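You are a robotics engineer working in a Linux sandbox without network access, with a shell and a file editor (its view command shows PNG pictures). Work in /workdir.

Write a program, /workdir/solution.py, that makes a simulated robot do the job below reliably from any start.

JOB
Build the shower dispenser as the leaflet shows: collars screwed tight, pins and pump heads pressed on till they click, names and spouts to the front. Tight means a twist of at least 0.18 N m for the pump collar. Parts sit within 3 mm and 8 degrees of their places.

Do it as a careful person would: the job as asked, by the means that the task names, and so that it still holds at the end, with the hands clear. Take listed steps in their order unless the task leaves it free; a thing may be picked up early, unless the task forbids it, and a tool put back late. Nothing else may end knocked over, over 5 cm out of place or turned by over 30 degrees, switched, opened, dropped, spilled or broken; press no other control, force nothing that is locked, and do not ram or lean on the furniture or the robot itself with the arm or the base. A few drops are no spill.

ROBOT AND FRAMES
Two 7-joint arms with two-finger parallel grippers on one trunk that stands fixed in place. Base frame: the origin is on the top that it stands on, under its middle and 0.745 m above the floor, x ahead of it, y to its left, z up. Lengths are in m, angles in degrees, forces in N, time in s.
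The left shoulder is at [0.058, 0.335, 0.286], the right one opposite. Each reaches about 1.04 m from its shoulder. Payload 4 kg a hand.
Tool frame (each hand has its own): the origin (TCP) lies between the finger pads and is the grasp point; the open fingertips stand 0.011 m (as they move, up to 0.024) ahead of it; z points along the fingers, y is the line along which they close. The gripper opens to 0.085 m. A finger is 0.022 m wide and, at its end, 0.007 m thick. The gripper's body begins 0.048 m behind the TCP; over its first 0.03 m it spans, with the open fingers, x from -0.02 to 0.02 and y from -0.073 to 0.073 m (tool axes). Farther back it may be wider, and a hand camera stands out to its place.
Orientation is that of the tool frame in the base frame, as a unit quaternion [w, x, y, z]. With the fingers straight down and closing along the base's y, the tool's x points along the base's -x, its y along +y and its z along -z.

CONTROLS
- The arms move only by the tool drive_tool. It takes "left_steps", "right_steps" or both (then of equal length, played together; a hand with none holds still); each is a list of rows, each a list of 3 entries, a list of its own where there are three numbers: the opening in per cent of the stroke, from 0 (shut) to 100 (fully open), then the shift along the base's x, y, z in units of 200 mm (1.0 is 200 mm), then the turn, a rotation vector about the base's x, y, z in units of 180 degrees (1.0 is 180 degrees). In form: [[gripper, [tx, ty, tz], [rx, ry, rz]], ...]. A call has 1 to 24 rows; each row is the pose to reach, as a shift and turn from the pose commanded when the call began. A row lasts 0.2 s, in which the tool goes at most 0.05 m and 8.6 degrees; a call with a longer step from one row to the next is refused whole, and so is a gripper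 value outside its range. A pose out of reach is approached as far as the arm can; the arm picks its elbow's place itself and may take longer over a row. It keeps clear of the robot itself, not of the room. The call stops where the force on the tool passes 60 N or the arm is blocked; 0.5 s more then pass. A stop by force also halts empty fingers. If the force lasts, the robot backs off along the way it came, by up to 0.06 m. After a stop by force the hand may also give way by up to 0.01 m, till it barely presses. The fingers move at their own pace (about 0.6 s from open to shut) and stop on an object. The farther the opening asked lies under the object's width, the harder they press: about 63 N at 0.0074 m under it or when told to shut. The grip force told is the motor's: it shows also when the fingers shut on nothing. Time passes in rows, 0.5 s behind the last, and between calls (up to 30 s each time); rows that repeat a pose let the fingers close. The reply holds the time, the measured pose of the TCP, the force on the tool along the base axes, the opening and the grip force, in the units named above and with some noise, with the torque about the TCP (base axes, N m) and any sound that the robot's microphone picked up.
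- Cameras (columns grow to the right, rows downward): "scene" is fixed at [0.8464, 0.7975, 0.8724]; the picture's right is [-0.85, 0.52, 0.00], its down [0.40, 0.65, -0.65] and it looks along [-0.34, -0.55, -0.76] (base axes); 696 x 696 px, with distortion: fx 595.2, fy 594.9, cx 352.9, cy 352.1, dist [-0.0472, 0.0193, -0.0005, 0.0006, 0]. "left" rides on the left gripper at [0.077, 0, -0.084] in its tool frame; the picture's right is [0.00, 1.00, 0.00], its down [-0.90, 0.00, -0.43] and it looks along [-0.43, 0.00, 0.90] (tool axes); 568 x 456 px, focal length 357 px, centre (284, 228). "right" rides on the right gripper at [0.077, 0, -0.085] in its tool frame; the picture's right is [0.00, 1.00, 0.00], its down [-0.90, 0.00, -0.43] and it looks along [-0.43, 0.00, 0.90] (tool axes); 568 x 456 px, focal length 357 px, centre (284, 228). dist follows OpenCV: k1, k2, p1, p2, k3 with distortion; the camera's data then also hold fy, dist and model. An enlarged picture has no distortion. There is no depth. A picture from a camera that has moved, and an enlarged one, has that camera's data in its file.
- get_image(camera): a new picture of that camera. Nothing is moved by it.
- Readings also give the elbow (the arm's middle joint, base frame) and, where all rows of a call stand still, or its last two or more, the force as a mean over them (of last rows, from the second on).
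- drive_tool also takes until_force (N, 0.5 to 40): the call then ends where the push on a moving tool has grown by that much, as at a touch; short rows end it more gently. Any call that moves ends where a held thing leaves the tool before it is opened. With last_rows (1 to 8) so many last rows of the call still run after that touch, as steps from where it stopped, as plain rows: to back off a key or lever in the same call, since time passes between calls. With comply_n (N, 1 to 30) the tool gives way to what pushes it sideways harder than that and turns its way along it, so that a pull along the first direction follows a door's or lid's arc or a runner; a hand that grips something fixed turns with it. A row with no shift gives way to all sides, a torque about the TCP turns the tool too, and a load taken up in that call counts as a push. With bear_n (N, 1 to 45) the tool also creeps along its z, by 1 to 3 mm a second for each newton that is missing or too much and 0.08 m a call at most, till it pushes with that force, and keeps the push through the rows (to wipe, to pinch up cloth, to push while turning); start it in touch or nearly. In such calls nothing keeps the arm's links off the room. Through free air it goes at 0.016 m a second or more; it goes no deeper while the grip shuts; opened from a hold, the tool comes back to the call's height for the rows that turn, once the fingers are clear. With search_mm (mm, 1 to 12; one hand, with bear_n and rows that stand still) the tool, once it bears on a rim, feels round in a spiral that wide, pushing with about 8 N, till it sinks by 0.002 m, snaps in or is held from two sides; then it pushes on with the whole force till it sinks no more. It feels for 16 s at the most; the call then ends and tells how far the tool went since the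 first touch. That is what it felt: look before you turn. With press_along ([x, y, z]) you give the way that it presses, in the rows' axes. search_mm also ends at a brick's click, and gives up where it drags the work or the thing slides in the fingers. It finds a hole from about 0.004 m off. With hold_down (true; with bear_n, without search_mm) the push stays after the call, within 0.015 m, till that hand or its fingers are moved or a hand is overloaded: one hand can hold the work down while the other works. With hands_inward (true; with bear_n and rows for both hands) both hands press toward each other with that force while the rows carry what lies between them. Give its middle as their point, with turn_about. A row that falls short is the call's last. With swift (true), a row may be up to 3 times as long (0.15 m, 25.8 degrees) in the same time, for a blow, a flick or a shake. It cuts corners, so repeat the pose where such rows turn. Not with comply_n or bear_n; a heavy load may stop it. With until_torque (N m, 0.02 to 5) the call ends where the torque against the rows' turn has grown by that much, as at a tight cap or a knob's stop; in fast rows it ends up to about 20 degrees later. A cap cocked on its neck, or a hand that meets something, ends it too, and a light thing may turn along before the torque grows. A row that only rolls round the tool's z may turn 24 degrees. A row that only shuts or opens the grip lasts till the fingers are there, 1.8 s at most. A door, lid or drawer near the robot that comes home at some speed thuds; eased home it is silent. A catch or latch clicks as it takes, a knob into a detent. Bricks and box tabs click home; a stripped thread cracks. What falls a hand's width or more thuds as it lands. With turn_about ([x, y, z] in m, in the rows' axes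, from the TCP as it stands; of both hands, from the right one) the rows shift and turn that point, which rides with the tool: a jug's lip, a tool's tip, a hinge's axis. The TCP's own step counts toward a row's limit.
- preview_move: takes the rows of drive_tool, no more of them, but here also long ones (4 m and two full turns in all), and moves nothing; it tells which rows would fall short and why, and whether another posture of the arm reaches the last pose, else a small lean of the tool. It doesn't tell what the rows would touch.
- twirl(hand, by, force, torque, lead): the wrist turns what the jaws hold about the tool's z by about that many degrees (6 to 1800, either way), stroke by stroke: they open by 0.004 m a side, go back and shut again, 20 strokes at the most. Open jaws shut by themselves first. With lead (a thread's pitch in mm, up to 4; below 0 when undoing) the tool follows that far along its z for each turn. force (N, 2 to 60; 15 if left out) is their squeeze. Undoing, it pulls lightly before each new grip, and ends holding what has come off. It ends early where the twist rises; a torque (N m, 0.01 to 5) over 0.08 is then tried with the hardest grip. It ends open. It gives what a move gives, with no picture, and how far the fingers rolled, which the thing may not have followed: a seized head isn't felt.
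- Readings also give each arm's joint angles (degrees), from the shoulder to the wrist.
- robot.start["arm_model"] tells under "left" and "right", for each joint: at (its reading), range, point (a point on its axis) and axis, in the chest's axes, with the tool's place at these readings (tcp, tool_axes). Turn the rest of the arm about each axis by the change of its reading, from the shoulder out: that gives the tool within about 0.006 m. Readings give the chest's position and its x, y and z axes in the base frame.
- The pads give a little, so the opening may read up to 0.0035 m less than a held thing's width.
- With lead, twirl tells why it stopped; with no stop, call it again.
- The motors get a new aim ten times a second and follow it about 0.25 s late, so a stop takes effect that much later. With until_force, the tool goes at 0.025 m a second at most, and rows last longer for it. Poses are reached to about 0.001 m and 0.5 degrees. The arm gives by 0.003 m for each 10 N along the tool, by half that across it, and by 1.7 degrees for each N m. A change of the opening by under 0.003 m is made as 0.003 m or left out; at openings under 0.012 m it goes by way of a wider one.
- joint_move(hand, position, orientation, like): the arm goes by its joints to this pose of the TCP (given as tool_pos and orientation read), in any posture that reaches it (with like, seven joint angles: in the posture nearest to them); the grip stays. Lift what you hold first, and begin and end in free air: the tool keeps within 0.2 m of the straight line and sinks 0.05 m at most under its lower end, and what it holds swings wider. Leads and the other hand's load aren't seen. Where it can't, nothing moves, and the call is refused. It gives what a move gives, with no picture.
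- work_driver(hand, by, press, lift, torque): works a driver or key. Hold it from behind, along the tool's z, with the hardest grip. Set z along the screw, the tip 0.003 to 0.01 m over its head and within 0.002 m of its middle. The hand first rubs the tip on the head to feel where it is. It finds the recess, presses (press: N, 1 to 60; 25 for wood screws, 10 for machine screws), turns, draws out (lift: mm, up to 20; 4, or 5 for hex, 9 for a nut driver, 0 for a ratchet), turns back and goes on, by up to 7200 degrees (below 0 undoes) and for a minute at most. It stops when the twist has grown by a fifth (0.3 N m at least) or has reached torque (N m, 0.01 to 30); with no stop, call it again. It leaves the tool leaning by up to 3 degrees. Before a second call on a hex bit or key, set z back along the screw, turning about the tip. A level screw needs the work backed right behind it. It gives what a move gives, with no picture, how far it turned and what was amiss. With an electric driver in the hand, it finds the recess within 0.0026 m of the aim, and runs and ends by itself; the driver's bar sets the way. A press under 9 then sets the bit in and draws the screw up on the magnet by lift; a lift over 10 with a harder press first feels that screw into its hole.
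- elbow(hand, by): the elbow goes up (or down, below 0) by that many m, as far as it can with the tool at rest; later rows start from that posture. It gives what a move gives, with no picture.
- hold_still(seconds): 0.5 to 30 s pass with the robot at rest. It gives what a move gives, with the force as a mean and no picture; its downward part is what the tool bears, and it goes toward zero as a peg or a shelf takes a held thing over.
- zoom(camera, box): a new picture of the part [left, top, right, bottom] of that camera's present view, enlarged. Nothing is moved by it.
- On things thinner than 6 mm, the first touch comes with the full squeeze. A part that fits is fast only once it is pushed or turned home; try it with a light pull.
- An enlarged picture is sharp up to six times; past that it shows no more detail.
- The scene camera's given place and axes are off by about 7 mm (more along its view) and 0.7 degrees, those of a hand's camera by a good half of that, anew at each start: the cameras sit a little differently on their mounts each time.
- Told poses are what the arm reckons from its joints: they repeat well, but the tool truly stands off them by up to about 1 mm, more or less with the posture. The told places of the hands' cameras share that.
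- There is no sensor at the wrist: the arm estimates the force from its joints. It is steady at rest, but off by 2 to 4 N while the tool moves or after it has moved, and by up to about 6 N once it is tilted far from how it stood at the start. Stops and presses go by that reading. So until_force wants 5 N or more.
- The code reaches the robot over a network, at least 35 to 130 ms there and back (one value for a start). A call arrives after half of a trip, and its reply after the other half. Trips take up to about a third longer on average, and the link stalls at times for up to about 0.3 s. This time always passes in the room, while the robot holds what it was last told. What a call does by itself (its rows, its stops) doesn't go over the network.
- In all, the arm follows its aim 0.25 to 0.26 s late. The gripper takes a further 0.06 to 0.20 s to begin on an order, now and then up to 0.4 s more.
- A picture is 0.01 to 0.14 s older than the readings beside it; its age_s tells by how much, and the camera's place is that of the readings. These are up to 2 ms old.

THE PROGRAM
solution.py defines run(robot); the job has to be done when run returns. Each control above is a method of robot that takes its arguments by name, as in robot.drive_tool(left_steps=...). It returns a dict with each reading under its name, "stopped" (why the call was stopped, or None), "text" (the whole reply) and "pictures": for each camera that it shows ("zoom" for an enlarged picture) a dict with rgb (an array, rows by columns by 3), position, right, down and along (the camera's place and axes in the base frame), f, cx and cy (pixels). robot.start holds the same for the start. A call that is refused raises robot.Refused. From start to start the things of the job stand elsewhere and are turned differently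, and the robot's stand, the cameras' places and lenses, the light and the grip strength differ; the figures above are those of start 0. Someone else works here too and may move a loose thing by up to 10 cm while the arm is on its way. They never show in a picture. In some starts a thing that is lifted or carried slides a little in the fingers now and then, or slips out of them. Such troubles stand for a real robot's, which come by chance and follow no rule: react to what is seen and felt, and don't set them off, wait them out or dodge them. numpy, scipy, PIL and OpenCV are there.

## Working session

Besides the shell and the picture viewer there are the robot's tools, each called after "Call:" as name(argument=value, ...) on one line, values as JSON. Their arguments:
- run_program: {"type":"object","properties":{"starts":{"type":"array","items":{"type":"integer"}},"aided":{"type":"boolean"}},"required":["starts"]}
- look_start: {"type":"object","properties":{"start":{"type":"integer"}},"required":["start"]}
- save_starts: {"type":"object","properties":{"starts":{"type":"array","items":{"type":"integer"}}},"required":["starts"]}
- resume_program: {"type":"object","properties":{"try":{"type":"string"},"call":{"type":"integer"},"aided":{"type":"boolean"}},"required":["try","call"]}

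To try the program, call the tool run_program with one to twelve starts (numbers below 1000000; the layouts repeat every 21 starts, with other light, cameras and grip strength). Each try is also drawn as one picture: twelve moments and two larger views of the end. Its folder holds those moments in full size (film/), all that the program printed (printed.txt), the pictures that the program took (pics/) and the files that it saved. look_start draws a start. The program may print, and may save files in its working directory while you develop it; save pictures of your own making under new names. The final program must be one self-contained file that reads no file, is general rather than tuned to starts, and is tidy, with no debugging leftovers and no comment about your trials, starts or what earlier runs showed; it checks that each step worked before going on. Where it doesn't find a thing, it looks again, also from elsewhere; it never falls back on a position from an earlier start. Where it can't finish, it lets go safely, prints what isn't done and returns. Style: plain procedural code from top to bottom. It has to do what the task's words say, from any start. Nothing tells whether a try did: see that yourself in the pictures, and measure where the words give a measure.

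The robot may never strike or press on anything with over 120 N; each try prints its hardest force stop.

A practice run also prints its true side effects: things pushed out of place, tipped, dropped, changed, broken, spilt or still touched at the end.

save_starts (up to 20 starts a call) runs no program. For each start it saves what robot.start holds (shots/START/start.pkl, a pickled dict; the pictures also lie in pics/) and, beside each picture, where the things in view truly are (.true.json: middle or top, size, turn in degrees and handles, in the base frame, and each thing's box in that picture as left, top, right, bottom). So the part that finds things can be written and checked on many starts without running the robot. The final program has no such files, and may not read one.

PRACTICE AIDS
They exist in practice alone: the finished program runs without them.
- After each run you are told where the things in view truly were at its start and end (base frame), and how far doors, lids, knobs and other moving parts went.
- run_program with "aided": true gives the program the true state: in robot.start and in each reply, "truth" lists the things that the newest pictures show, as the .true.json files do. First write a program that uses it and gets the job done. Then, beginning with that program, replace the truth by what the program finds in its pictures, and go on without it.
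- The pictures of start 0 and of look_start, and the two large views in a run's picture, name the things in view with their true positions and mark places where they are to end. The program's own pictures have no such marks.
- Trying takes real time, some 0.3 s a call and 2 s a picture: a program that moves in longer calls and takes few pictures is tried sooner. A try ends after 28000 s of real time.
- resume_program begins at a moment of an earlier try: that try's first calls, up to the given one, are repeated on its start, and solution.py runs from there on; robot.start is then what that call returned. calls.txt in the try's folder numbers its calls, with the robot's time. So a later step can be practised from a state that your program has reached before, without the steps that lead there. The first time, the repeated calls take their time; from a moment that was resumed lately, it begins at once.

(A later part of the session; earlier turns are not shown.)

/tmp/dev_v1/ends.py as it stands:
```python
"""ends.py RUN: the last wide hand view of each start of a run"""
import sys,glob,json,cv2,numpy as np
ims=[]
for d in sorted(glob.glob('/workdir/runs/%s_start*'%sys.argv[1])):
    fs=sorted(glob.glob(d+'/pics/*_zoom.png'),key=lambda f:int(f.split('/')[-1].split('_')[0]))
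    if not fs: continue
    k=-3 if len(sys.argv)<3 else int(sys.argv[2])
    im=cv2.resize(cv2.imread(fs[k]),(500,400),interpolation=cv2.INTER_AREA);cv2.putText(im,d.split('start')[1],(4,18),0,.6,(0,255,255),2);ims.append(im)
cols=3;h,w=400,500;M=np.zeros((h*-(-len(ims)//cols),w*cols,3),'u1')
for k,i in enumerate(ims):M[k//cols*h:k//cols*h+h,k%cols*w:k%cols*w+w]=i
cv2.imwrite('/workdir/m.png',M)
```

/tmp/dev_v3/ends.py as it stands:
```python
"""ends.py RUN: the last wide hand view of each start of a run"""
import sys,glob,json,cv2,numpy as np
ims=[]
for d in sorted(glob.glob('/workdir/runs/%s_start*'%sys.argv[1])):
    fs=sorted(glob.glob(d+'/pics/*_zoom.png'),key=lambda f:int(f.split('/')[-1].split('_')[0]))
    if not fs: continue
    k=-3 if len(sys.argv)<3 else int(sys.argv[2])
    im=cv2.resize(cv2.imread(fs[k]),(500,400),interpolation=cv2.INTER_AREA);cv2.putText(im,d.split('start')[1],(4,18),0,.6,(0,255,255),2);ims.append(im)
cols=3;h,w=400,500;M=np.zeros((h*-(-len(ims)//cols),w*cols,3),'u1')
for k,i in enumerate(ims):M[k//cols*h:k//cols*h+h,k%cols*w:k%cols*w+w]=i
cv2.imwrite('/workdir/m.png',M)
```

```bash
cd /workdir; python dev/ends.py 036; ls runs/036_start201 runs/036_start201/film; cat dev/p8_work.py
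```

```text
runs/036_start201:
calls.txt
film
film.png
pics
printed.txt
solution.py

runs/036_start201/film:
00_0s.png
01_47s.png
02_97s.png
03_156s.png
04_220s.png
05_315s.png
06_489s.png
07_682s.png
08_840s.png
09_983s.png
10_1217s.png
11_1415s.png
# ---------------------------------------------------------------- picking up

def step_aside(hand, part):
    """Move the hand a little to the side for a second view of a part, to the dispenser's front if it can. Tells whether there was room."""
    start, world, options = ARMS[hand]['aim'], obstacles(hand), []
    for rank, (x, y) in enumerate(((60, 0), (40, 0), (-45, 0), (0, 45), (0, -45))):
        T = shift(*WORK[:3, :3] @ [x, y, 12]) @ start
        view = dict(LENSES[hand], told=T @ MOUNT, blockers=[(fingers(width(hand)), T)])
        options.append((0.08 * rank - min(share_shown(view, part['body'], part['pose'], standing(part)), 0.7), T))
    for _, T in sorted(options, key=first):
        q = settle(hand, joints(hand)[None], T)[0]
        if len(postures(hand, T)[0]) and room(hand, q) > 8 and way_room(hand, joints(hand), q, hand_cloud(width(hand))[::3], world) > 8:
            return not glide(hand, T)
    return False


def locate(part, views, pose, shifts, slack):
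    """Fit a part freely to the views, from the best of the shifts from a pose. Gives how well it agrees, and the pose."""
    others, body, best = standing(part), part['body'], (0.0, None)
    scores = np.mean([scan(view, body, pose, shifts, slack, others) for view in views], 0) - 0.004 / slack * np.linalg.norm(shifts * [1, 1, 0.2], axis=1)
    for _ in range(3):
        start = shifts[scores.argmax()]
        scores[np.linalg.norm(shifts - start, axis=1) < 4 * slack] = -1
        T = fit([(view, body) for view in views], shift(*start) @ pose, (2, 2, 3, 3, 3, 4), slack * np.array([3, 2.4, 2]), others)[0]
        T = fit([(view, body) for view in views], T, (2, 2, 3, 3, 3, 4), (1, 0.7, 0.5, 0.4, 0.3), others)[0]
        colour = 'paper' if part['colour'] == 'black' else part['colour']
        score = np.average([agreement(view, body, colour, T, others) for view in views], weights=[share_shown(view, body, T, others) + 0.05 for view in views])
        if score > best[0] + 0.02:
            best = score, T
    return best


def measure(part, hand, least=LIKELY):
    """Look from two sides at a part that is in the dispenser and note its pose. Tells whether it was seen there."""
    wide, views = snap(hand, around(BASE, WORK)), [snap(hand, around(part['body'], part['pose'], 15))]
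    if step_aside(hand, part):
        views.append(snap(hand, around(part['body'], part['pose'], 15)))
    sight_base([wide] + views)
    pose, near, heights = part['pose'], np.arange(-2, 2.1, 0.5), np.arange(-2, min(part['entry'], 30) + 3) - offset(part)[2]
    found = [locate(part, views, pose, lattice(near, near, heights), 0.5)]
    if found[0][0] < CERTAIN:
        found.append(locate(part, views, pose, lattice(range(-10, 11, 2), range(-44, 45, 2), heights[::2]) @ WORK[:3, :3].T, 1.2))
    if found[0][0] < PLAIN + 0.08 * part['covers']:
        shifts = lattice((-1, 0, 1), range(-8, 9), heights) @ WORK[:3, :3].T
        found += [locate(part, views, tipped(part, pose, 'x', tilt), shifts, 0.8) for tilt in part['tilts']]
    score, T = max(found, key=lambda pair: pair[0] + (0.015 if part['covers'] else 0.05) * (pair is found[0]))
    log('measured', _s(T), score)
    if score > least:
        put_down(part, None, T, views[-1])
    return score > least


def examine(part, hand, view, way, T):
    """Look at a loose part from a second side too, and see whether it lies otherwise than at T. Gives how well it agrees, the way and the pose."""
    here, core, views = ARMS[hand]['aim'], where(part), [view]
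    if step_aside(hand, part):
        views.append(snap(hand, around(part['body'], part['pose'], 22)))
        glide(hand, here)
    best = noted = weigh(views, part, way, T)
    for view in views:
        best = max(best, weigh(views, part, *recognise(part, view, core, 12)[1:]), key=first)
    for view in views:
        if 0.25 < best[0] < PLAIN:
            aslant = weigh(views, part, *recognise_anyhow(part, view, core)[1:])
            if aslant[0] > best[0] and max(gap(aslant[2], best[2])) > 4:
                best = max(aslant, weigh(views, part, *recognise(part, view, apply(aslant[2], part['core']), 12)[1:]), key=first)
    log('examined', noted[0], best[0], _s(best[1]), _s(best[2]))
    return best if best[0] > noted[0] + 0.04 else noted


def inspect(part, hand):
    """Look at a part from where the hand stands and note how it lies. Tells whether it is where it was thought to be."""
    way, core, score = part['rest'], where(part), 0.0
    if way:
        view, others = snap(hand, around(part['body'], part['pose'], 22)), standing(part)
        score, T = refine_anyhow(view, part, part['pose'], others) if way is part['anyhow'] else refine(view, part, way, part['pose'], others)
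        log('inspected', score, _s(way), _s(T))
        if score < PLAIN or part['lost_near'] is not None:
            score, way, T = examine(part, hand, view, way, T)
    else:
        here = ARMS[hand]['aim']
        seen = measure(part, hand)
        glide(hand, here)
        if seen:
            return True
    if score < CERTAIN:
        lose(part, core if part['lost_near'] is None else part['lost_near'])
        part['mistaken'].append(core)
        if seek(part, snap(hand), np.vstack([tiles(core, 1), over_dispenser()]), max(score + 0.05, SURE), True):
            if score < DOUBTFUL or np.linalg.norm(where(part) - core) > 10:
                return False
        if score < DOUBTFUL:
            return False
        part['mistaken'].pop()
    put_down(part, way, T, view)
    return True


def lose(part, near):
    part.update(pose=None, grip=None, lost_near=np.array([near[0], near[1], MAT_TOP]))


def review(part, hand):
    """Look at the loose things round a part, and search for those that are gone. Tells whether the hand has stayed where it was."""
    view, gone = snap(hand), []
    for other in PARTS:
        way, T = other['rest'], other['pose']
        if T is None and (part['kind'], other['kind']) == ('pin', 'tube'):
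            seek(other, view, tiles(where(part), 1))
        if other is not part and way and way is not other['anyhow'] and T is not None and np.linalg.norm(where(other) - where(part)) < 170:
            others = standing(other)
            if share_shown(view, way['body'], T, others) > 0.75:
                score, T = refine(view, other, way, T, others)
                log('review', other['name'], score, gap(T, other['pose'])) if score < 0.75 else 0
                if score > CERTAIN:
                    put_down(other, way, T)
                elif score < 0.35 and not other['done']:
                    lose(other, where(other))
                    gone.append(other)
    gone = [other for other in gone if not seek(other, view, tiles(other['lost_near'], 1))]
    if gone:
        survey(gone)
    return not gone


def hopeful():
    """Whether it is worth going on: the part at hand has not used up its time for thought, and the arms have not run into things."""
    return time.process_time() < STATE['give_up'] and STATE['bumps'] < 2


def find(part):
    """Look for a part that is not where it was: with the scene camera, then from above."""
    lost, view = part['lost_near'] is not None, overview()
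    if any(seek(part, view, spots, SURE, lost) for spots in regions(lost)):
        return True
    part['lost_near'] = part['lost_near'] if lost else WORK[:3, 3].copy()
    stations = apply(WORK, [(x, y, 0) for x, y in ((50, 0), (50, -250), (50, 250), (-90, 0), (-90, -300), (-90, 300), (50, -480), (50, 480))])
    stations = sorted([part['lost_near'], *stations], key=lambda station: np.linalg.norm(station - part['lost_near']))
    for (skip, least, anyhow), station in itertools.product(((0, SURE, lost), (4, DOUBTFUL, True)), stations):
        hand = hopeful() and look_from(station, 380, skip)
        if hand:
            view = snap(hand)
            if any(seek(part, view, spots[np.linalg.norm(spots - station, axis=1) < 340], least, anyhow) for spots in regions(anyhow)):
                return True
    return False


def back_off(hand):
    """Draw the hand back along its fingers."""
    T = ARMS[hand]['aim']
    return glide(hand, T @ shift(0, 0, -20), 10) or glide(hand, T @ shift(0, 0, -HOVER))


def come_over(part):
    """Plan a part's next leg, and bring the hand over the part till a close look bears the plan out. Gives the leg, or None."""
    seen, leg, before, looks = False, None, None, 0
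    for _ in range(24):
        if not hopeful() or part['pose'] is None and not find(part):
            return None
        leg, before = plan(part, leg if leg and max(gap(before, part['pose'])) < 20 else None), part['pose']
        if leg is None:
            hand = looks < 2 and look_from(where(part), 220, 3 * looks, part)
            if not hand:
                return None
            seen = inspect(part, hand) and review(part, hand)
            looks += seen
            continue
        hand, hover = leg['hand'], part['pose'] @ leg['G'] @ shift(0, 0, -HOVER)
        far, turned = gap(tool(hand), hover)
        if seen and far < 15 and turned < 12:
            return leg
        open_to(hand, leg['opening'])
        arrived = use(hand) and travel(hand, hover)
        if not arrived:
            part['failed'] += [(hand, part['pose'] @ leg['G'])] * 3
        seen = arrived and inspect(part, hand) and review(part, hand)
    return None


def holding(part, leg):
    return max(leg['across'] - part['squeeze'], 0) + 1 < width(leg['hand']) < leg['across'] + 3.5


def still_there(part, hand):
    """Whether a last look from close by shows a part where it was noted."""
    way, others = part['rest'], standing(part)
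    body, colour = (way['body'], colour_of(part, way)) if way else (part['body'], 'paper')
    view = snap(hand, around(part['body'], part['pose'], 15))
    T = fit([(view, body)], part['pose'], (1.5, 1.5, 1, 1, 1, 1.5), (1.5, 1, 0.7, 0.5), others)[0]
    score, shown = agreement(view, body, colour, T, others), share_shown(view, body, T, others)
    log('last look', score, shown, gap(T, part['pose']))
    return score > 0.5 or shown < 0.15


def take(part, leg):
    """Grip a part and lift it. Tells whether the hand got hold of it."""
    hand, hold = leg['hand'], part['pose'] @ leg['G']
    open_to(hand, leg['opening'])
    if not glide(hand, hold @ shift(0, 0, -30), 20, until_force=10) and (mishaps(part, hand, hold) > 4 or still_there(part, hand)):
        glide(hand, hold, 4.5, until_force=7)
    missed = apply(inverse(hold), tool(hand)[:3, 3])
    if missed[2] > -1.5:
        set_opening(hand, leg['across'] - part['squeeze'])
        if holding(part, leg):
            T, lift = ARMS[hand]['aim'], lift_height(part)
            part.update(grip=shift(-missed[0], 0, -missed[2]) @ inverse(leg['G']), pose=None, mistaken=[])
            glide(hand, raised(T, 12), 6) or glide(hand, raised(T, lift), 25)
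            return True
        set_opening(hand, leg['opening'])
    part['failed'].append((hand, hold))
    glide(hand, hold @ shift(0, 0, -HOVER), 15)
    return False


# ---------------------------------------------------------------- putting down

def held(part, view):
    return view['tool'] @ part['grip']


def look_in_hand(part, view):
    """See how a part sits in the fingers. Tells whether it is there."""
    body, axes, expected = part['body'], view['tool'], held(part, view)
    T = fit([(view, body)], expected, (1.5, 0.3, 0.5, 0.7, 1.5, 1), (1.5, 1.2, 0.8, 0.5, 0.3, 0.3), axes=axes)[0]
    score = agreement(view, body, part['colour'], T)
    if score < SURE or gap(T, expected)[0] > 1.5:
        reach = 8 + int(0.3 * np.abs(apply(part['grip'], corners(body))[:, 0]).max())
        shifts = lattice(range(-reach, reach + 1), [0], range(-10, 15)) @ axes[:3, :3].T
        pivot = axes @ shift(0, 0, 14)
        turned = [pivot @ turn('y', tilt) @ inverse(pivot) @ expected for tilt in range(-48, 49, 3)]
        scores = np.array([scan(view, body, U, shifts, 0.8) for U in turned]) - 0.04 / reach * np.linalg.norm(shifts, axis=1)
        for row in np.argsort(-scores.max(1))[:4]:
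            U = shift(*shifts[scores[row].argmax()]) @ turned[row]
            U = fit([(view, body)], U, (3, 0.3, 3, 0.7, 4, 1), (1.5, 1.2, 0.8, 0.5, 0.3, 0.3), axes=axes)[0]
            agrees = agreement(view, body, part['colour'], U) - 0.03
            if agrees > score:
                score, T = agrees, U
    if score > 0.4:
        part['grip'] = inverse(axes) @ T
    return score > 0.4


def sight_base(views, in_hand=()):
    """Note the pose of the dispenser, with all that sits in it, as a hand's camera sees it, unless too little of it shows."""
    others = [thing for thing in standing() if thing is not FIXED['base']] + list(in_hand)
    if max(len(edge_points(view, BASE, WORK, others)[0]) for view in views) < 100:
        return
    level, shifts = levelled(WORK), 0.5 * lattice(range(-7, 8), range(-7, 8), [0])
    scores = np.mean([scan(view, BASE, level, shifts, 0.5, others) for view in views], 0) - 0.01 * np.linalg.norm(shifts, axis=1)
    T = fit([(view, BASE) for view in views], shift(*shifts[scores.argmax()]) @ level, (3, 3, 1.5, 0.15, 0.15, 1), (1.2, 1, 0.8, 0.6, 0.5, 0.4), others)[0]
    for part in PARTS:
        if part['pose'] is not None and part['rest'] is None:
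            part['pose'] = T @ inverse(WORK) @ part['pose']
    set_base(T)


def sight_place(part, hand):
    """Look at a held part and at its place. Gives how the place is shifted by the part under it, or None if the held part is not seen."""
    below, mouth = part['onto'], raised(WORK @ part['place'], min(part['entry'], 30))
    wide = snap(hand, around(BASE, WORK))
    close = snap(hand, np.vstack([around(part['body'], tool(hand) @ part['grip']), around(part['body'], mouth)]))
    if not look_in_hand(part, close):
        return None
    in_hand = [(part['body']['solids'], held(part, close))]
    if part['kind'] != 'bar':  # the bar hides too much of the base
        sight_base([wide, close], in_hand)
    if not below:
        return np.eye(4)
    others, top = standing(below) + in_hand, [0, 0, below['body']['hi'][2]]
    if not part['covers']:
        T = align(close, below['body'], below['pose'], 0.3, others=others)
        below['pose'] = fit([(close, below['body'])], T, (2, 2, 0.1, 0.2, 0.2, 0.5), (1, 0.7, 0.5, 0.4, 0.3), others)[0]
    return shift(*(apply(below['pose'], top) - apply(WORK @ below['place'], top))[:2], 0)


def as_it_hangs(part, world):
    """Goals on the mat for a held part, with the fingers straight down however it may sit in them."""
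    for spot, yaw in itertools.product(free_spots(world), range(0, 360, 60)):
        T = turn('z', yaw) @ DOWN @ part['grip']
        under = np.r_[apply(T, part['core'])[:2], placed(part_cloud(part), [T])[:, 2].min()]
        yield dict(pose=shift(*spot - under) @ T, way=part['anyhow'], entry=10, drop=30)


def choose_goal(part, leg, keep=True):
    """Keep a leg's goal if the part can go there as it now sits in the fingers, or else choose another. Tells whether there is one."""
    PLANNED.clear()
    world, G = surroundings(part), inverse(part['grip'])
    home = goals_at(part, WORK @ part['place']) * (keep and not leg['goal']['way'])
    stops = (goal for T, way in stopovers(part, world) for goal in goals_at(part, T, way))
    for goals in ([leg['goal']] * keep, home, stops, as_it_hangs(part, world)):
        best = np.inf
        for goal in sorted(goals, key=lambda goal: (goal['pose'] @ G)[2, 2]):
            lean = angle((goal['pose'] @ G)[:3, 2], [0, 0, -1])
            if lean < 77 and lean / 20 + 0.5 < best:
                cost, height = landing(part, leg['hand'], G, leg['across'], goal, world)
                if cost + lean / 20 < best:
                    best, choice = cost + lean / 20, dict(goal=goal, height=height)
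        if best < np.inf:
            leg.update(choice)
            return True
    return False


def feel_round(hand):
    """Feel round for the way in, from where a held part bears on a rim."""
    drive(hand, [ARMS[hand]['aim']] * 2, bear_n=10, search_mm=3, press_along=[0, 0, -1])
    ARMS[hand]['aim'] = tool(hand)


def push_home(hand, most):
    """Push straight down from a touch, harder and harder up to most newtons. Tells whether a click was heard."""
    start, clicks = tool(hand), STATE['clicks']
    for _ in range(16):
        lacking = most - STATE['reply'][hand + '_ft_force'][2]
        if lacking < 0 or STATE['clicks'] > clicks or tool(hand)[2, 3] < start[2, 3] - 18:
            break
        drift = (tool(hand) - start)[:2, 3]
        if glide(hand, shift(*-0.6 * drift, -np.clip(0.3 * lacking, 1.5, 4)) @ ARMS[hand]['aim']):
            break
    glide(hand, frame(np.r_[start[:2, 3], tool(hand)[2, 3]], start[:3, :3]))
    return STATE['clicks'] > clicks


def lower(part, leg, T, attempt):
    """Lower a held part till the tool is at T or the part stops. Tells whether it may be let go there."""
    hand, goal = leg['hand'], leg['goal']
    most = leg['height'] + 10 if goal['way'] else goal['drop'] + 1
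    if glide(hand, raised(T, goal['entry'] + 6), 5, until_force=7) and tool(hand)[2, 3] > T[2, 3] + goal['entry'] + 8:
        return False
    glide(hand, raised(T, leg['height']), 4, until_force=7)
    if not goal['way'] and holding(part, leg):
        if tool(hand)[2, 3] - T[2, 3] > most + 5 * (part['kind'] == 'pin' and not attempt):
            feel_round(hand)
            most = most if part['rests_at'] else 4
        if part['clicks'] and tool(hand)[2, 3] - T[2, 3] < part['caught']:
            part['fast'] = push_home(hand, 50 if T[2, 2] < -0.95 else 14)
    short = tool(hand)[2, 3] - T[2, 3]
    log('short', short)
    if short < leg['height'] - 1 and not part['clicks']:
        glide(hand, raised(ARMS[hand]['aim'], leg['height'] - short))
    return part['fast'] or holding(part, leg) and short < most


def let_go(part, leg):
    set_opening(leg['hand'], leg['across'] + LET_GO)
    near = tool(leg['hand'])[:3, 3]
    back_off(leg['hand'])
    lose(part, near)


def put(part, leg):
    """Carry a held part to its leg's goal, or else to a stopover, and let it go there. Tells whether that was done."""
    hand, tries = leg['hand'], 0
    for _ in range(10):
        goal = leg['goal']
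        arrived = holding(part, leg) and travel(hand, raised(goal['pose'] @ inverse(part['grip']), goal['entry'] + 30), part)
        if not holding(part, leg):
            return False
        if arrived and not goal['way']:
            error = sight_place(part, hand)
        else:
            error = np.eye(4) if look_in_hand(part, snap(hand, around(part['body'], tool(hand) @ part['grip'], 15))) else None
        if not choose_goal(part, leg, tries < 4):
            return False
        if arrived and (error is not None or goal['way']) and leg['goal'] is goal:
            there = goal['pose'] if goal['way'] else error @ goal['pose']
            T = there @ inverse(part['grip'])
            T[:2, 3] -= part['aim_back'] * T[:2, 0]
            if lower(part, leg, T, tries):
                let_go(part, leg)
                if goal['way'] is not part['anyhow']:
                    put_down(part, goal['way'], there)
                return True
            glide(hand, raised(T, goal['entry'] + 30), 15)
            if goal['way'] and holding(part, leg):
                BLOCKED_SPOTS.append(apply(there, part['core']))
                tries = 3
        tries = 0 if tries == 4 else tries + 1
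    return False


# ---------------------------------------------------------------- checking and fastening

def offset(part):
    """How far a part is off its place, in the work frame."""
    return apply(inverse(WORK) @ part['pose'], part['core']) - apply(part['place'], part['core'])


def askew(part):
    """By how many degrees a part is turned or tilted from its place."""
    T = inverse(WORK) @ part['pose']
    turned = abs(wrap(heading(T[:, 0]) * part['turns'])) / max(part['turns'], 1)
    return max(turned, angle(T[:3, 2], [0, 0, 1]))


def seated(part):
    """Whether a part sits in its place, or as far in as it goes before it is pressed or screwed home."""
    if part['pose'] is None or part['rest']:
        return False
    aside, high, slack = np.linalg.norm(offset(part)[:2]), offset(part)[2], 1.5 * bool(part['onto'] or part['fast'])
    proud = part['rests_at'] + 4.5 if part['rests_at'] and not part['fast'] else 0
    return aside < 2.7 + 2.5 * slack and askew(part) < 6 + slack and high < part['play'] + proud


def come_upright(part, tips, opening):
    """Bring a hand with its fingers straight down over a part in the dispenser, and look at the part.

    Gives the hand and the pose that has the fingertips on the part's axis at the height tips over the mat, or None.
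    """
    world, options = surroundings(part), []
    for hand, yaw in itertools.product(HANDS, range(0, 360, 30)):
        T = WORK @ shift(*part['place'][:2, 3], tips + fingertip(opening)) @ turn('z', yaw) @ DOWN
        if hand_room(T, opening - 2, opening, world) > 0.5:
            cost = max(arm_cost(raised(T, up), hand, world) for up in (0, HOVER))
            options.append((cost + (hand != STATE['busy']) + gap(tool(hand), T)[1] / 200, hand, T))
    for cost, hand, T in sorted(options, key=first)[:3]:
        open_to(hand, opening)
        if cost < np.inf and use(hand) and travel(hand, raised(T, HOVER)) and measure(part, hand):
            if not seated(part):
                return None
            top = apply(part['pose'], [0, 0, part['body']['hi'][2]])
            T = frame(np.r_[top[:2], WORK[2, 3] + tips + fingertip(opening)], T[:3, :3])
            glide(hand, raised(T, HOVER - 15))
            return hand, T
    return None


def press(part):
    """Press a pin or a head home with the shut fingertips."""
    stance = come_upright(part, part['place'][2, 3] + part['body']['hi'][2], 0)
    if stance:
        hand, T = stance
        glide(hand, raised(T, offset(part)[2] + 8), 15)
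        glide(hand, raised(T, -3), 4, until_force=7)
        part['fast'] = push_home(hand, 52) or tool(hand)[2, 3] < T[2, 3] + 1.5
        back_off(hand)


TWIST, LEAST_TWIST = 0.3, 0.23
PITCH = 3.0
SWEEP = 120


def roll_to(hand, place, wrist):
    """Roll the upright tool till its last joint stands at the angle wrist, and bring it to the place."""
    start, by = ARMS[hand]['aim'], wrist - ARMS[hand]['sense'][6] * joints(hand)[6]
    count = int(abs(by) / 7) + 1
    shares = (np.arange(count) + 1) / count
    upright = (turn('z', heading(start[:, 0]) + 180) @ DOWN)[:3, :3]
    drive(hand, [frame(start[:3, 3] + k * (place - start[:3, 3]), upright) @ turn('z', k * by) for k in shares])


def tighten(part):
    """Screw a collar down till the twist has risen to TWIST, in strokes that keep the wrist far from its limits."""
    stance = come_upright(part, 108.7, 42)
    if stance:
        hand, T = stance
        high = offset(part)[2]
        roll_to(hand, ARMS[hand]['aim'][:3, 3], -SWEEP / 2)
        if not glide(hand, raised(frame(T[:3, 3], ARMS[hand]['aim'][:3, :3]), np.clip(high - 3, 0, 4)), 8, until_force=10):
            for _ in range(13):
                stopped = command('twirl', hand=hand, by=SWEEP, force=20, torque=TWIST, lead=PITCH)['stopped']
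                ARMS[hand].update(aim=tool(hand), opening=width(hand))
                log('stroke', joints(hand), six(inverse(WORK) @ tool(hand)))
                if stopped:
                    slips_at = re.search(r'about ([0-9.]+) N m', stopped)
                    part['fast'] = 'torque asked' in stopped or bool(slips_at) and float(slips_at[1]) >= LEAST_TWIST
                    break
                high -= PITCH * SWEEP / 360
                roll_to(hand, raised(T, np.clip(high - 3, 0, 4))[:3, 3], -SWEEP / 2)
        back_off(hand)
```

View /workdir/m.png

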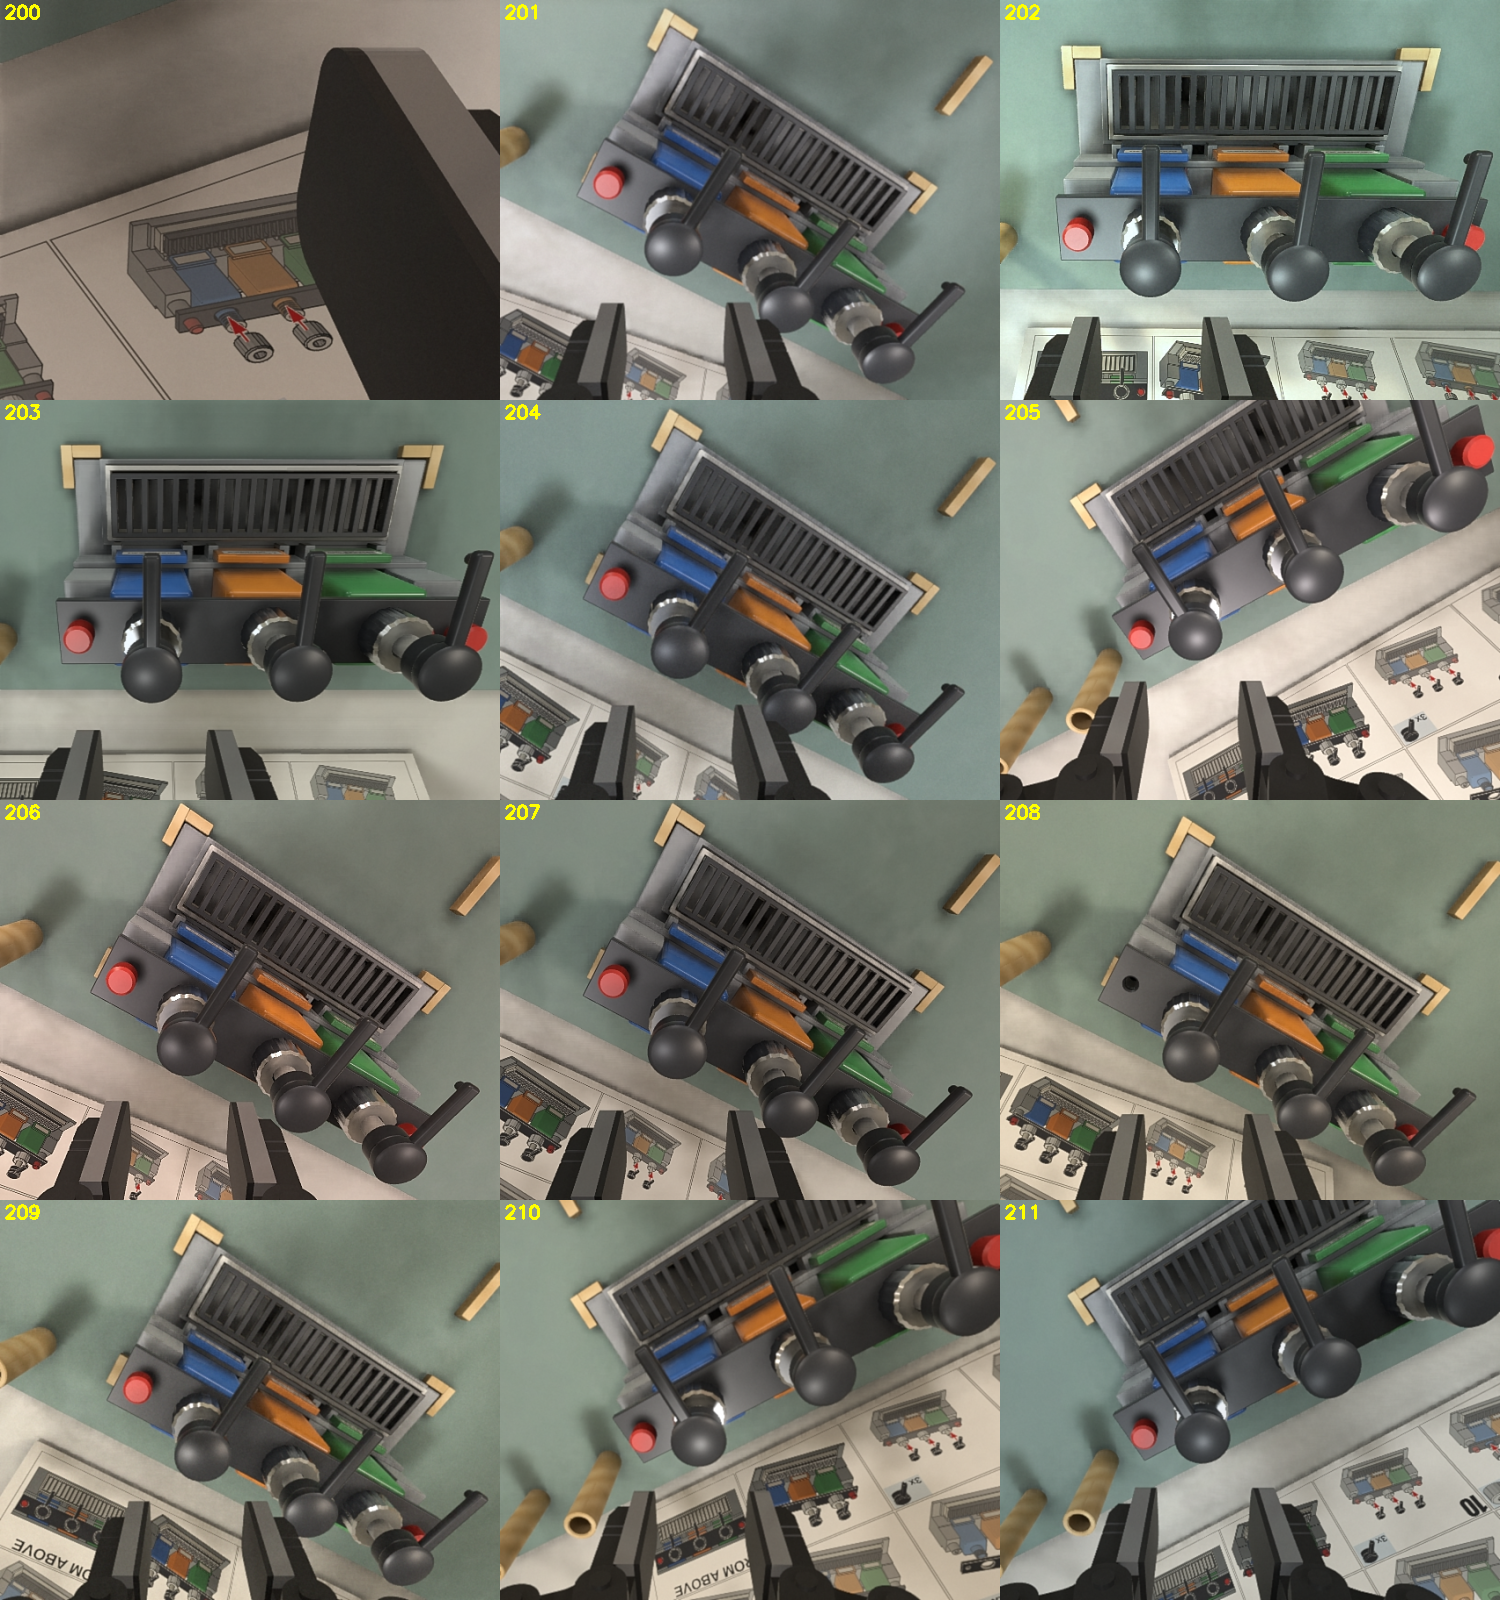

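```bash
cd /workdir; for d in runs/036_start*; do echo "== $d: $(wc -l < $d/calls.txt) calls"; cat $d/printed.txt; done; ls runs/036_start208 runs/036_start208/film; tail -5 runs/036_start208/calls.txt | cut -c1-250; cat dev/p9_run.py
```

```text
== runs/036_start200: 1307 calls
Not done: collar of the green bottle, collar of the orange bottle, collar of the blue bottle, head of the green bottle, head of the orange bottle, head of the blue bottle
== runs/036_start201: 882 calls
The dispenser is built.
== runs/036_start202: 966 calls
The dispenser is built.
== runs/036_start203: 960 calls
The dispenser is built.
== runs/036_start204: 823 calls
The dispenser is built.
== runs/036_start205: 835 calls
The dispenser is built.
== runs/036_start206: 898 calls
The dispenser is built.
== runs/036_start207: 931 calls
The dispenser is built.
== runs/036_start208: 985 calls
The dispenser is built.
== runs/036_start209: 899 calls
The dispenser is built.
== runs/036_start210: 801 calls
The dispenser is built.
== runs/036_start211: 871 calls
The dispenser is built.
runs/036_start208:
calls.txt
film
film.png
pics
printed.txt
solution.py

runs/036_start208/film:
00_0s.png
01_53s.png
02_87s.png
03_141s.png
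04_219s.png
05_302s.png
06_465s.png
07_606s.png
08_749s.png
09_928s.png
10_1085s.png
11_1336s.png
981 1329.8 s drive_tool
982 1330.8 s hold_still
983 1330.8 s zoom
984 1333.8 s joint_move
985 1336.2 s joint_move
# ---------------------------------------------------------------- the job

PATIENCE = 900.0


def bring(part, leg):
    """Take a part along a leg of its way. Tells whether that has put it into the dispenser."""
    if not take(part, leg):
        return False
    if put(part, leg):
        return not leg['goal']['way']
    hand, goal = leg['hand'], leg['goal']
    near = tool(hand)[:3, 3]
    if holding(part, leg):
        glide(hand, raised(ARMS[hand]['aim'], 25 - near[2]), 4, until_force=6)
        let_go(part, leg)
    elif not goal['way'] and np.linalg.norm((tool(hand) @ part['grip'] - goal['pose'])[:2, 3]) < 10:
        let_go(part, leg)
        put_down(part, None, goal['pose'])
        if measure(part, hand, SURE):
            return True
    lose(part, near)
    return False


def make_room(part):
    """Put aside the nearest loose part that hems in a part or its place. Tells whether there was one that could be taken."""
    cloud = placed(part_cloud(part), [part['pose'], WORK @ part['place']])
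    loose = [p for p in PARTS if p is not part and not p['done'] and p['pose'] is not None and p['rest'] and not p['rest']['by_holder']]
    for apart, other in sorted(((clearance(cloud, [(p['body']['solids'], p['pose'])], 70.0), p) for p in loose), key=first):
        leg = apart < 70 and come_over(other)
        if leg:
            bring(other, leg)
            return True
    return False


def shove(part):
    """Push a part that cannot be gripped where it lies to a freer place. Tells whether that was tried."""
    for hand, T, move in itertools.islice(pushes(part), 3):
        part['failed'].append((hand, T))
        open_to(hand, 0)
        if use(hand) and travel(hand, raised(T, HOVER)):
            glide(hand, raised(T, 20), 15, until_force=8) or glide(hand, T, 4, until_force=7) or glide(hand, move @ T, 4, until_force=8)
            glide(hand, shift(*-5 * unit(move[:3, 3])) @ ARMS[hand]['aim'])
            back_off(hand)
            lose(part, apply(move, where(part)))
            return True
    return False


def fasten(part):
    """Check a part that has been put in, and press or screw it home if it needs that. Tells whether it is done."""
    seen = part['kind'] == 'collar' or measure(part, STATE['busy'])
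    for _ in range(3):
        if seen and seated(part) and part['rests_at'] and not part['fast']:
            (press if part['clicks'] else tighten)(part)
            part['pose'] = raised(part['pose'], -offset(part)[2] * part['fast'])
            seen = measure(part, STATE['busy'])
    if part['fast'] and not seated(part):
        hand = look_from(where(part), 220, 0, part)
        seen = hand and measure(part, hand)
    return seated(part) and (part['fast'] or seen and not part['rests_at'])


def fit_part(part):
    """Bring a part to its place, fasten it and check it. Tells whether it is done."""
    STATE['give_up'] = time.process_time() + PATIENCE
    for _ in range(16):
        leg = come_over(part)
        if seated(part) or leg and bring(part, leg):
            if fasten(part):
                return True
            if part['fast']:
                return False
        elif leg is None and (part['pose'] is None or not shove(part) and not make_room(part)):
            return False
    return False


def get_ready(robot):
    """Raise the arms, set the cameras right and find the dispenser and the parts. Tells whether that worked."""
    STATE.update(robot=robot, reply=robot.start, steady=False, busy='left', clicks=0, bumps=0, give_up=time.process_time() + PATIENCE)
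    read_arms(robot.start)
    LENSES.update({name: as_view(picture, name) for name, picture in robot.start['pictures'].items()})
    PARTS[:] = kit()
    for hand in HANDS:
        glide(hand, raised(tool(hand), 430 - tool(hand)[2, 3]))
    for hand in HANDS:
        park(hand)
        calibrate(hand)
    if not find_workplace():
        return False
    survey(PARTS)
    for part in PARTS:
        if part['pose'] is None:
            find(part)
    tubes = [dict(new_part('empty tube', 'tube', 'wood'), done=True) for part in PARTS if part['kind'] == 'pin' and not part['holder']]
    PARTS.extend(tubes)
    survey(tubes)
    return True


def run(robot):
    try:
        if get_ready(robot):
            for part in PARTS:
                part['done'] = part['done'] or fit_part(part)
                if not part['done']:
                    break
    except robot.Refused as trouble:
        print('Stopped:', trouble)
    for hand in HANDS:
        park(hand)
    missing = [part['name'] for part in PARTS if not part['done']]
    print('Not done: ' + ', '.join(missing) if missing else 'The dispenser is built.')
```

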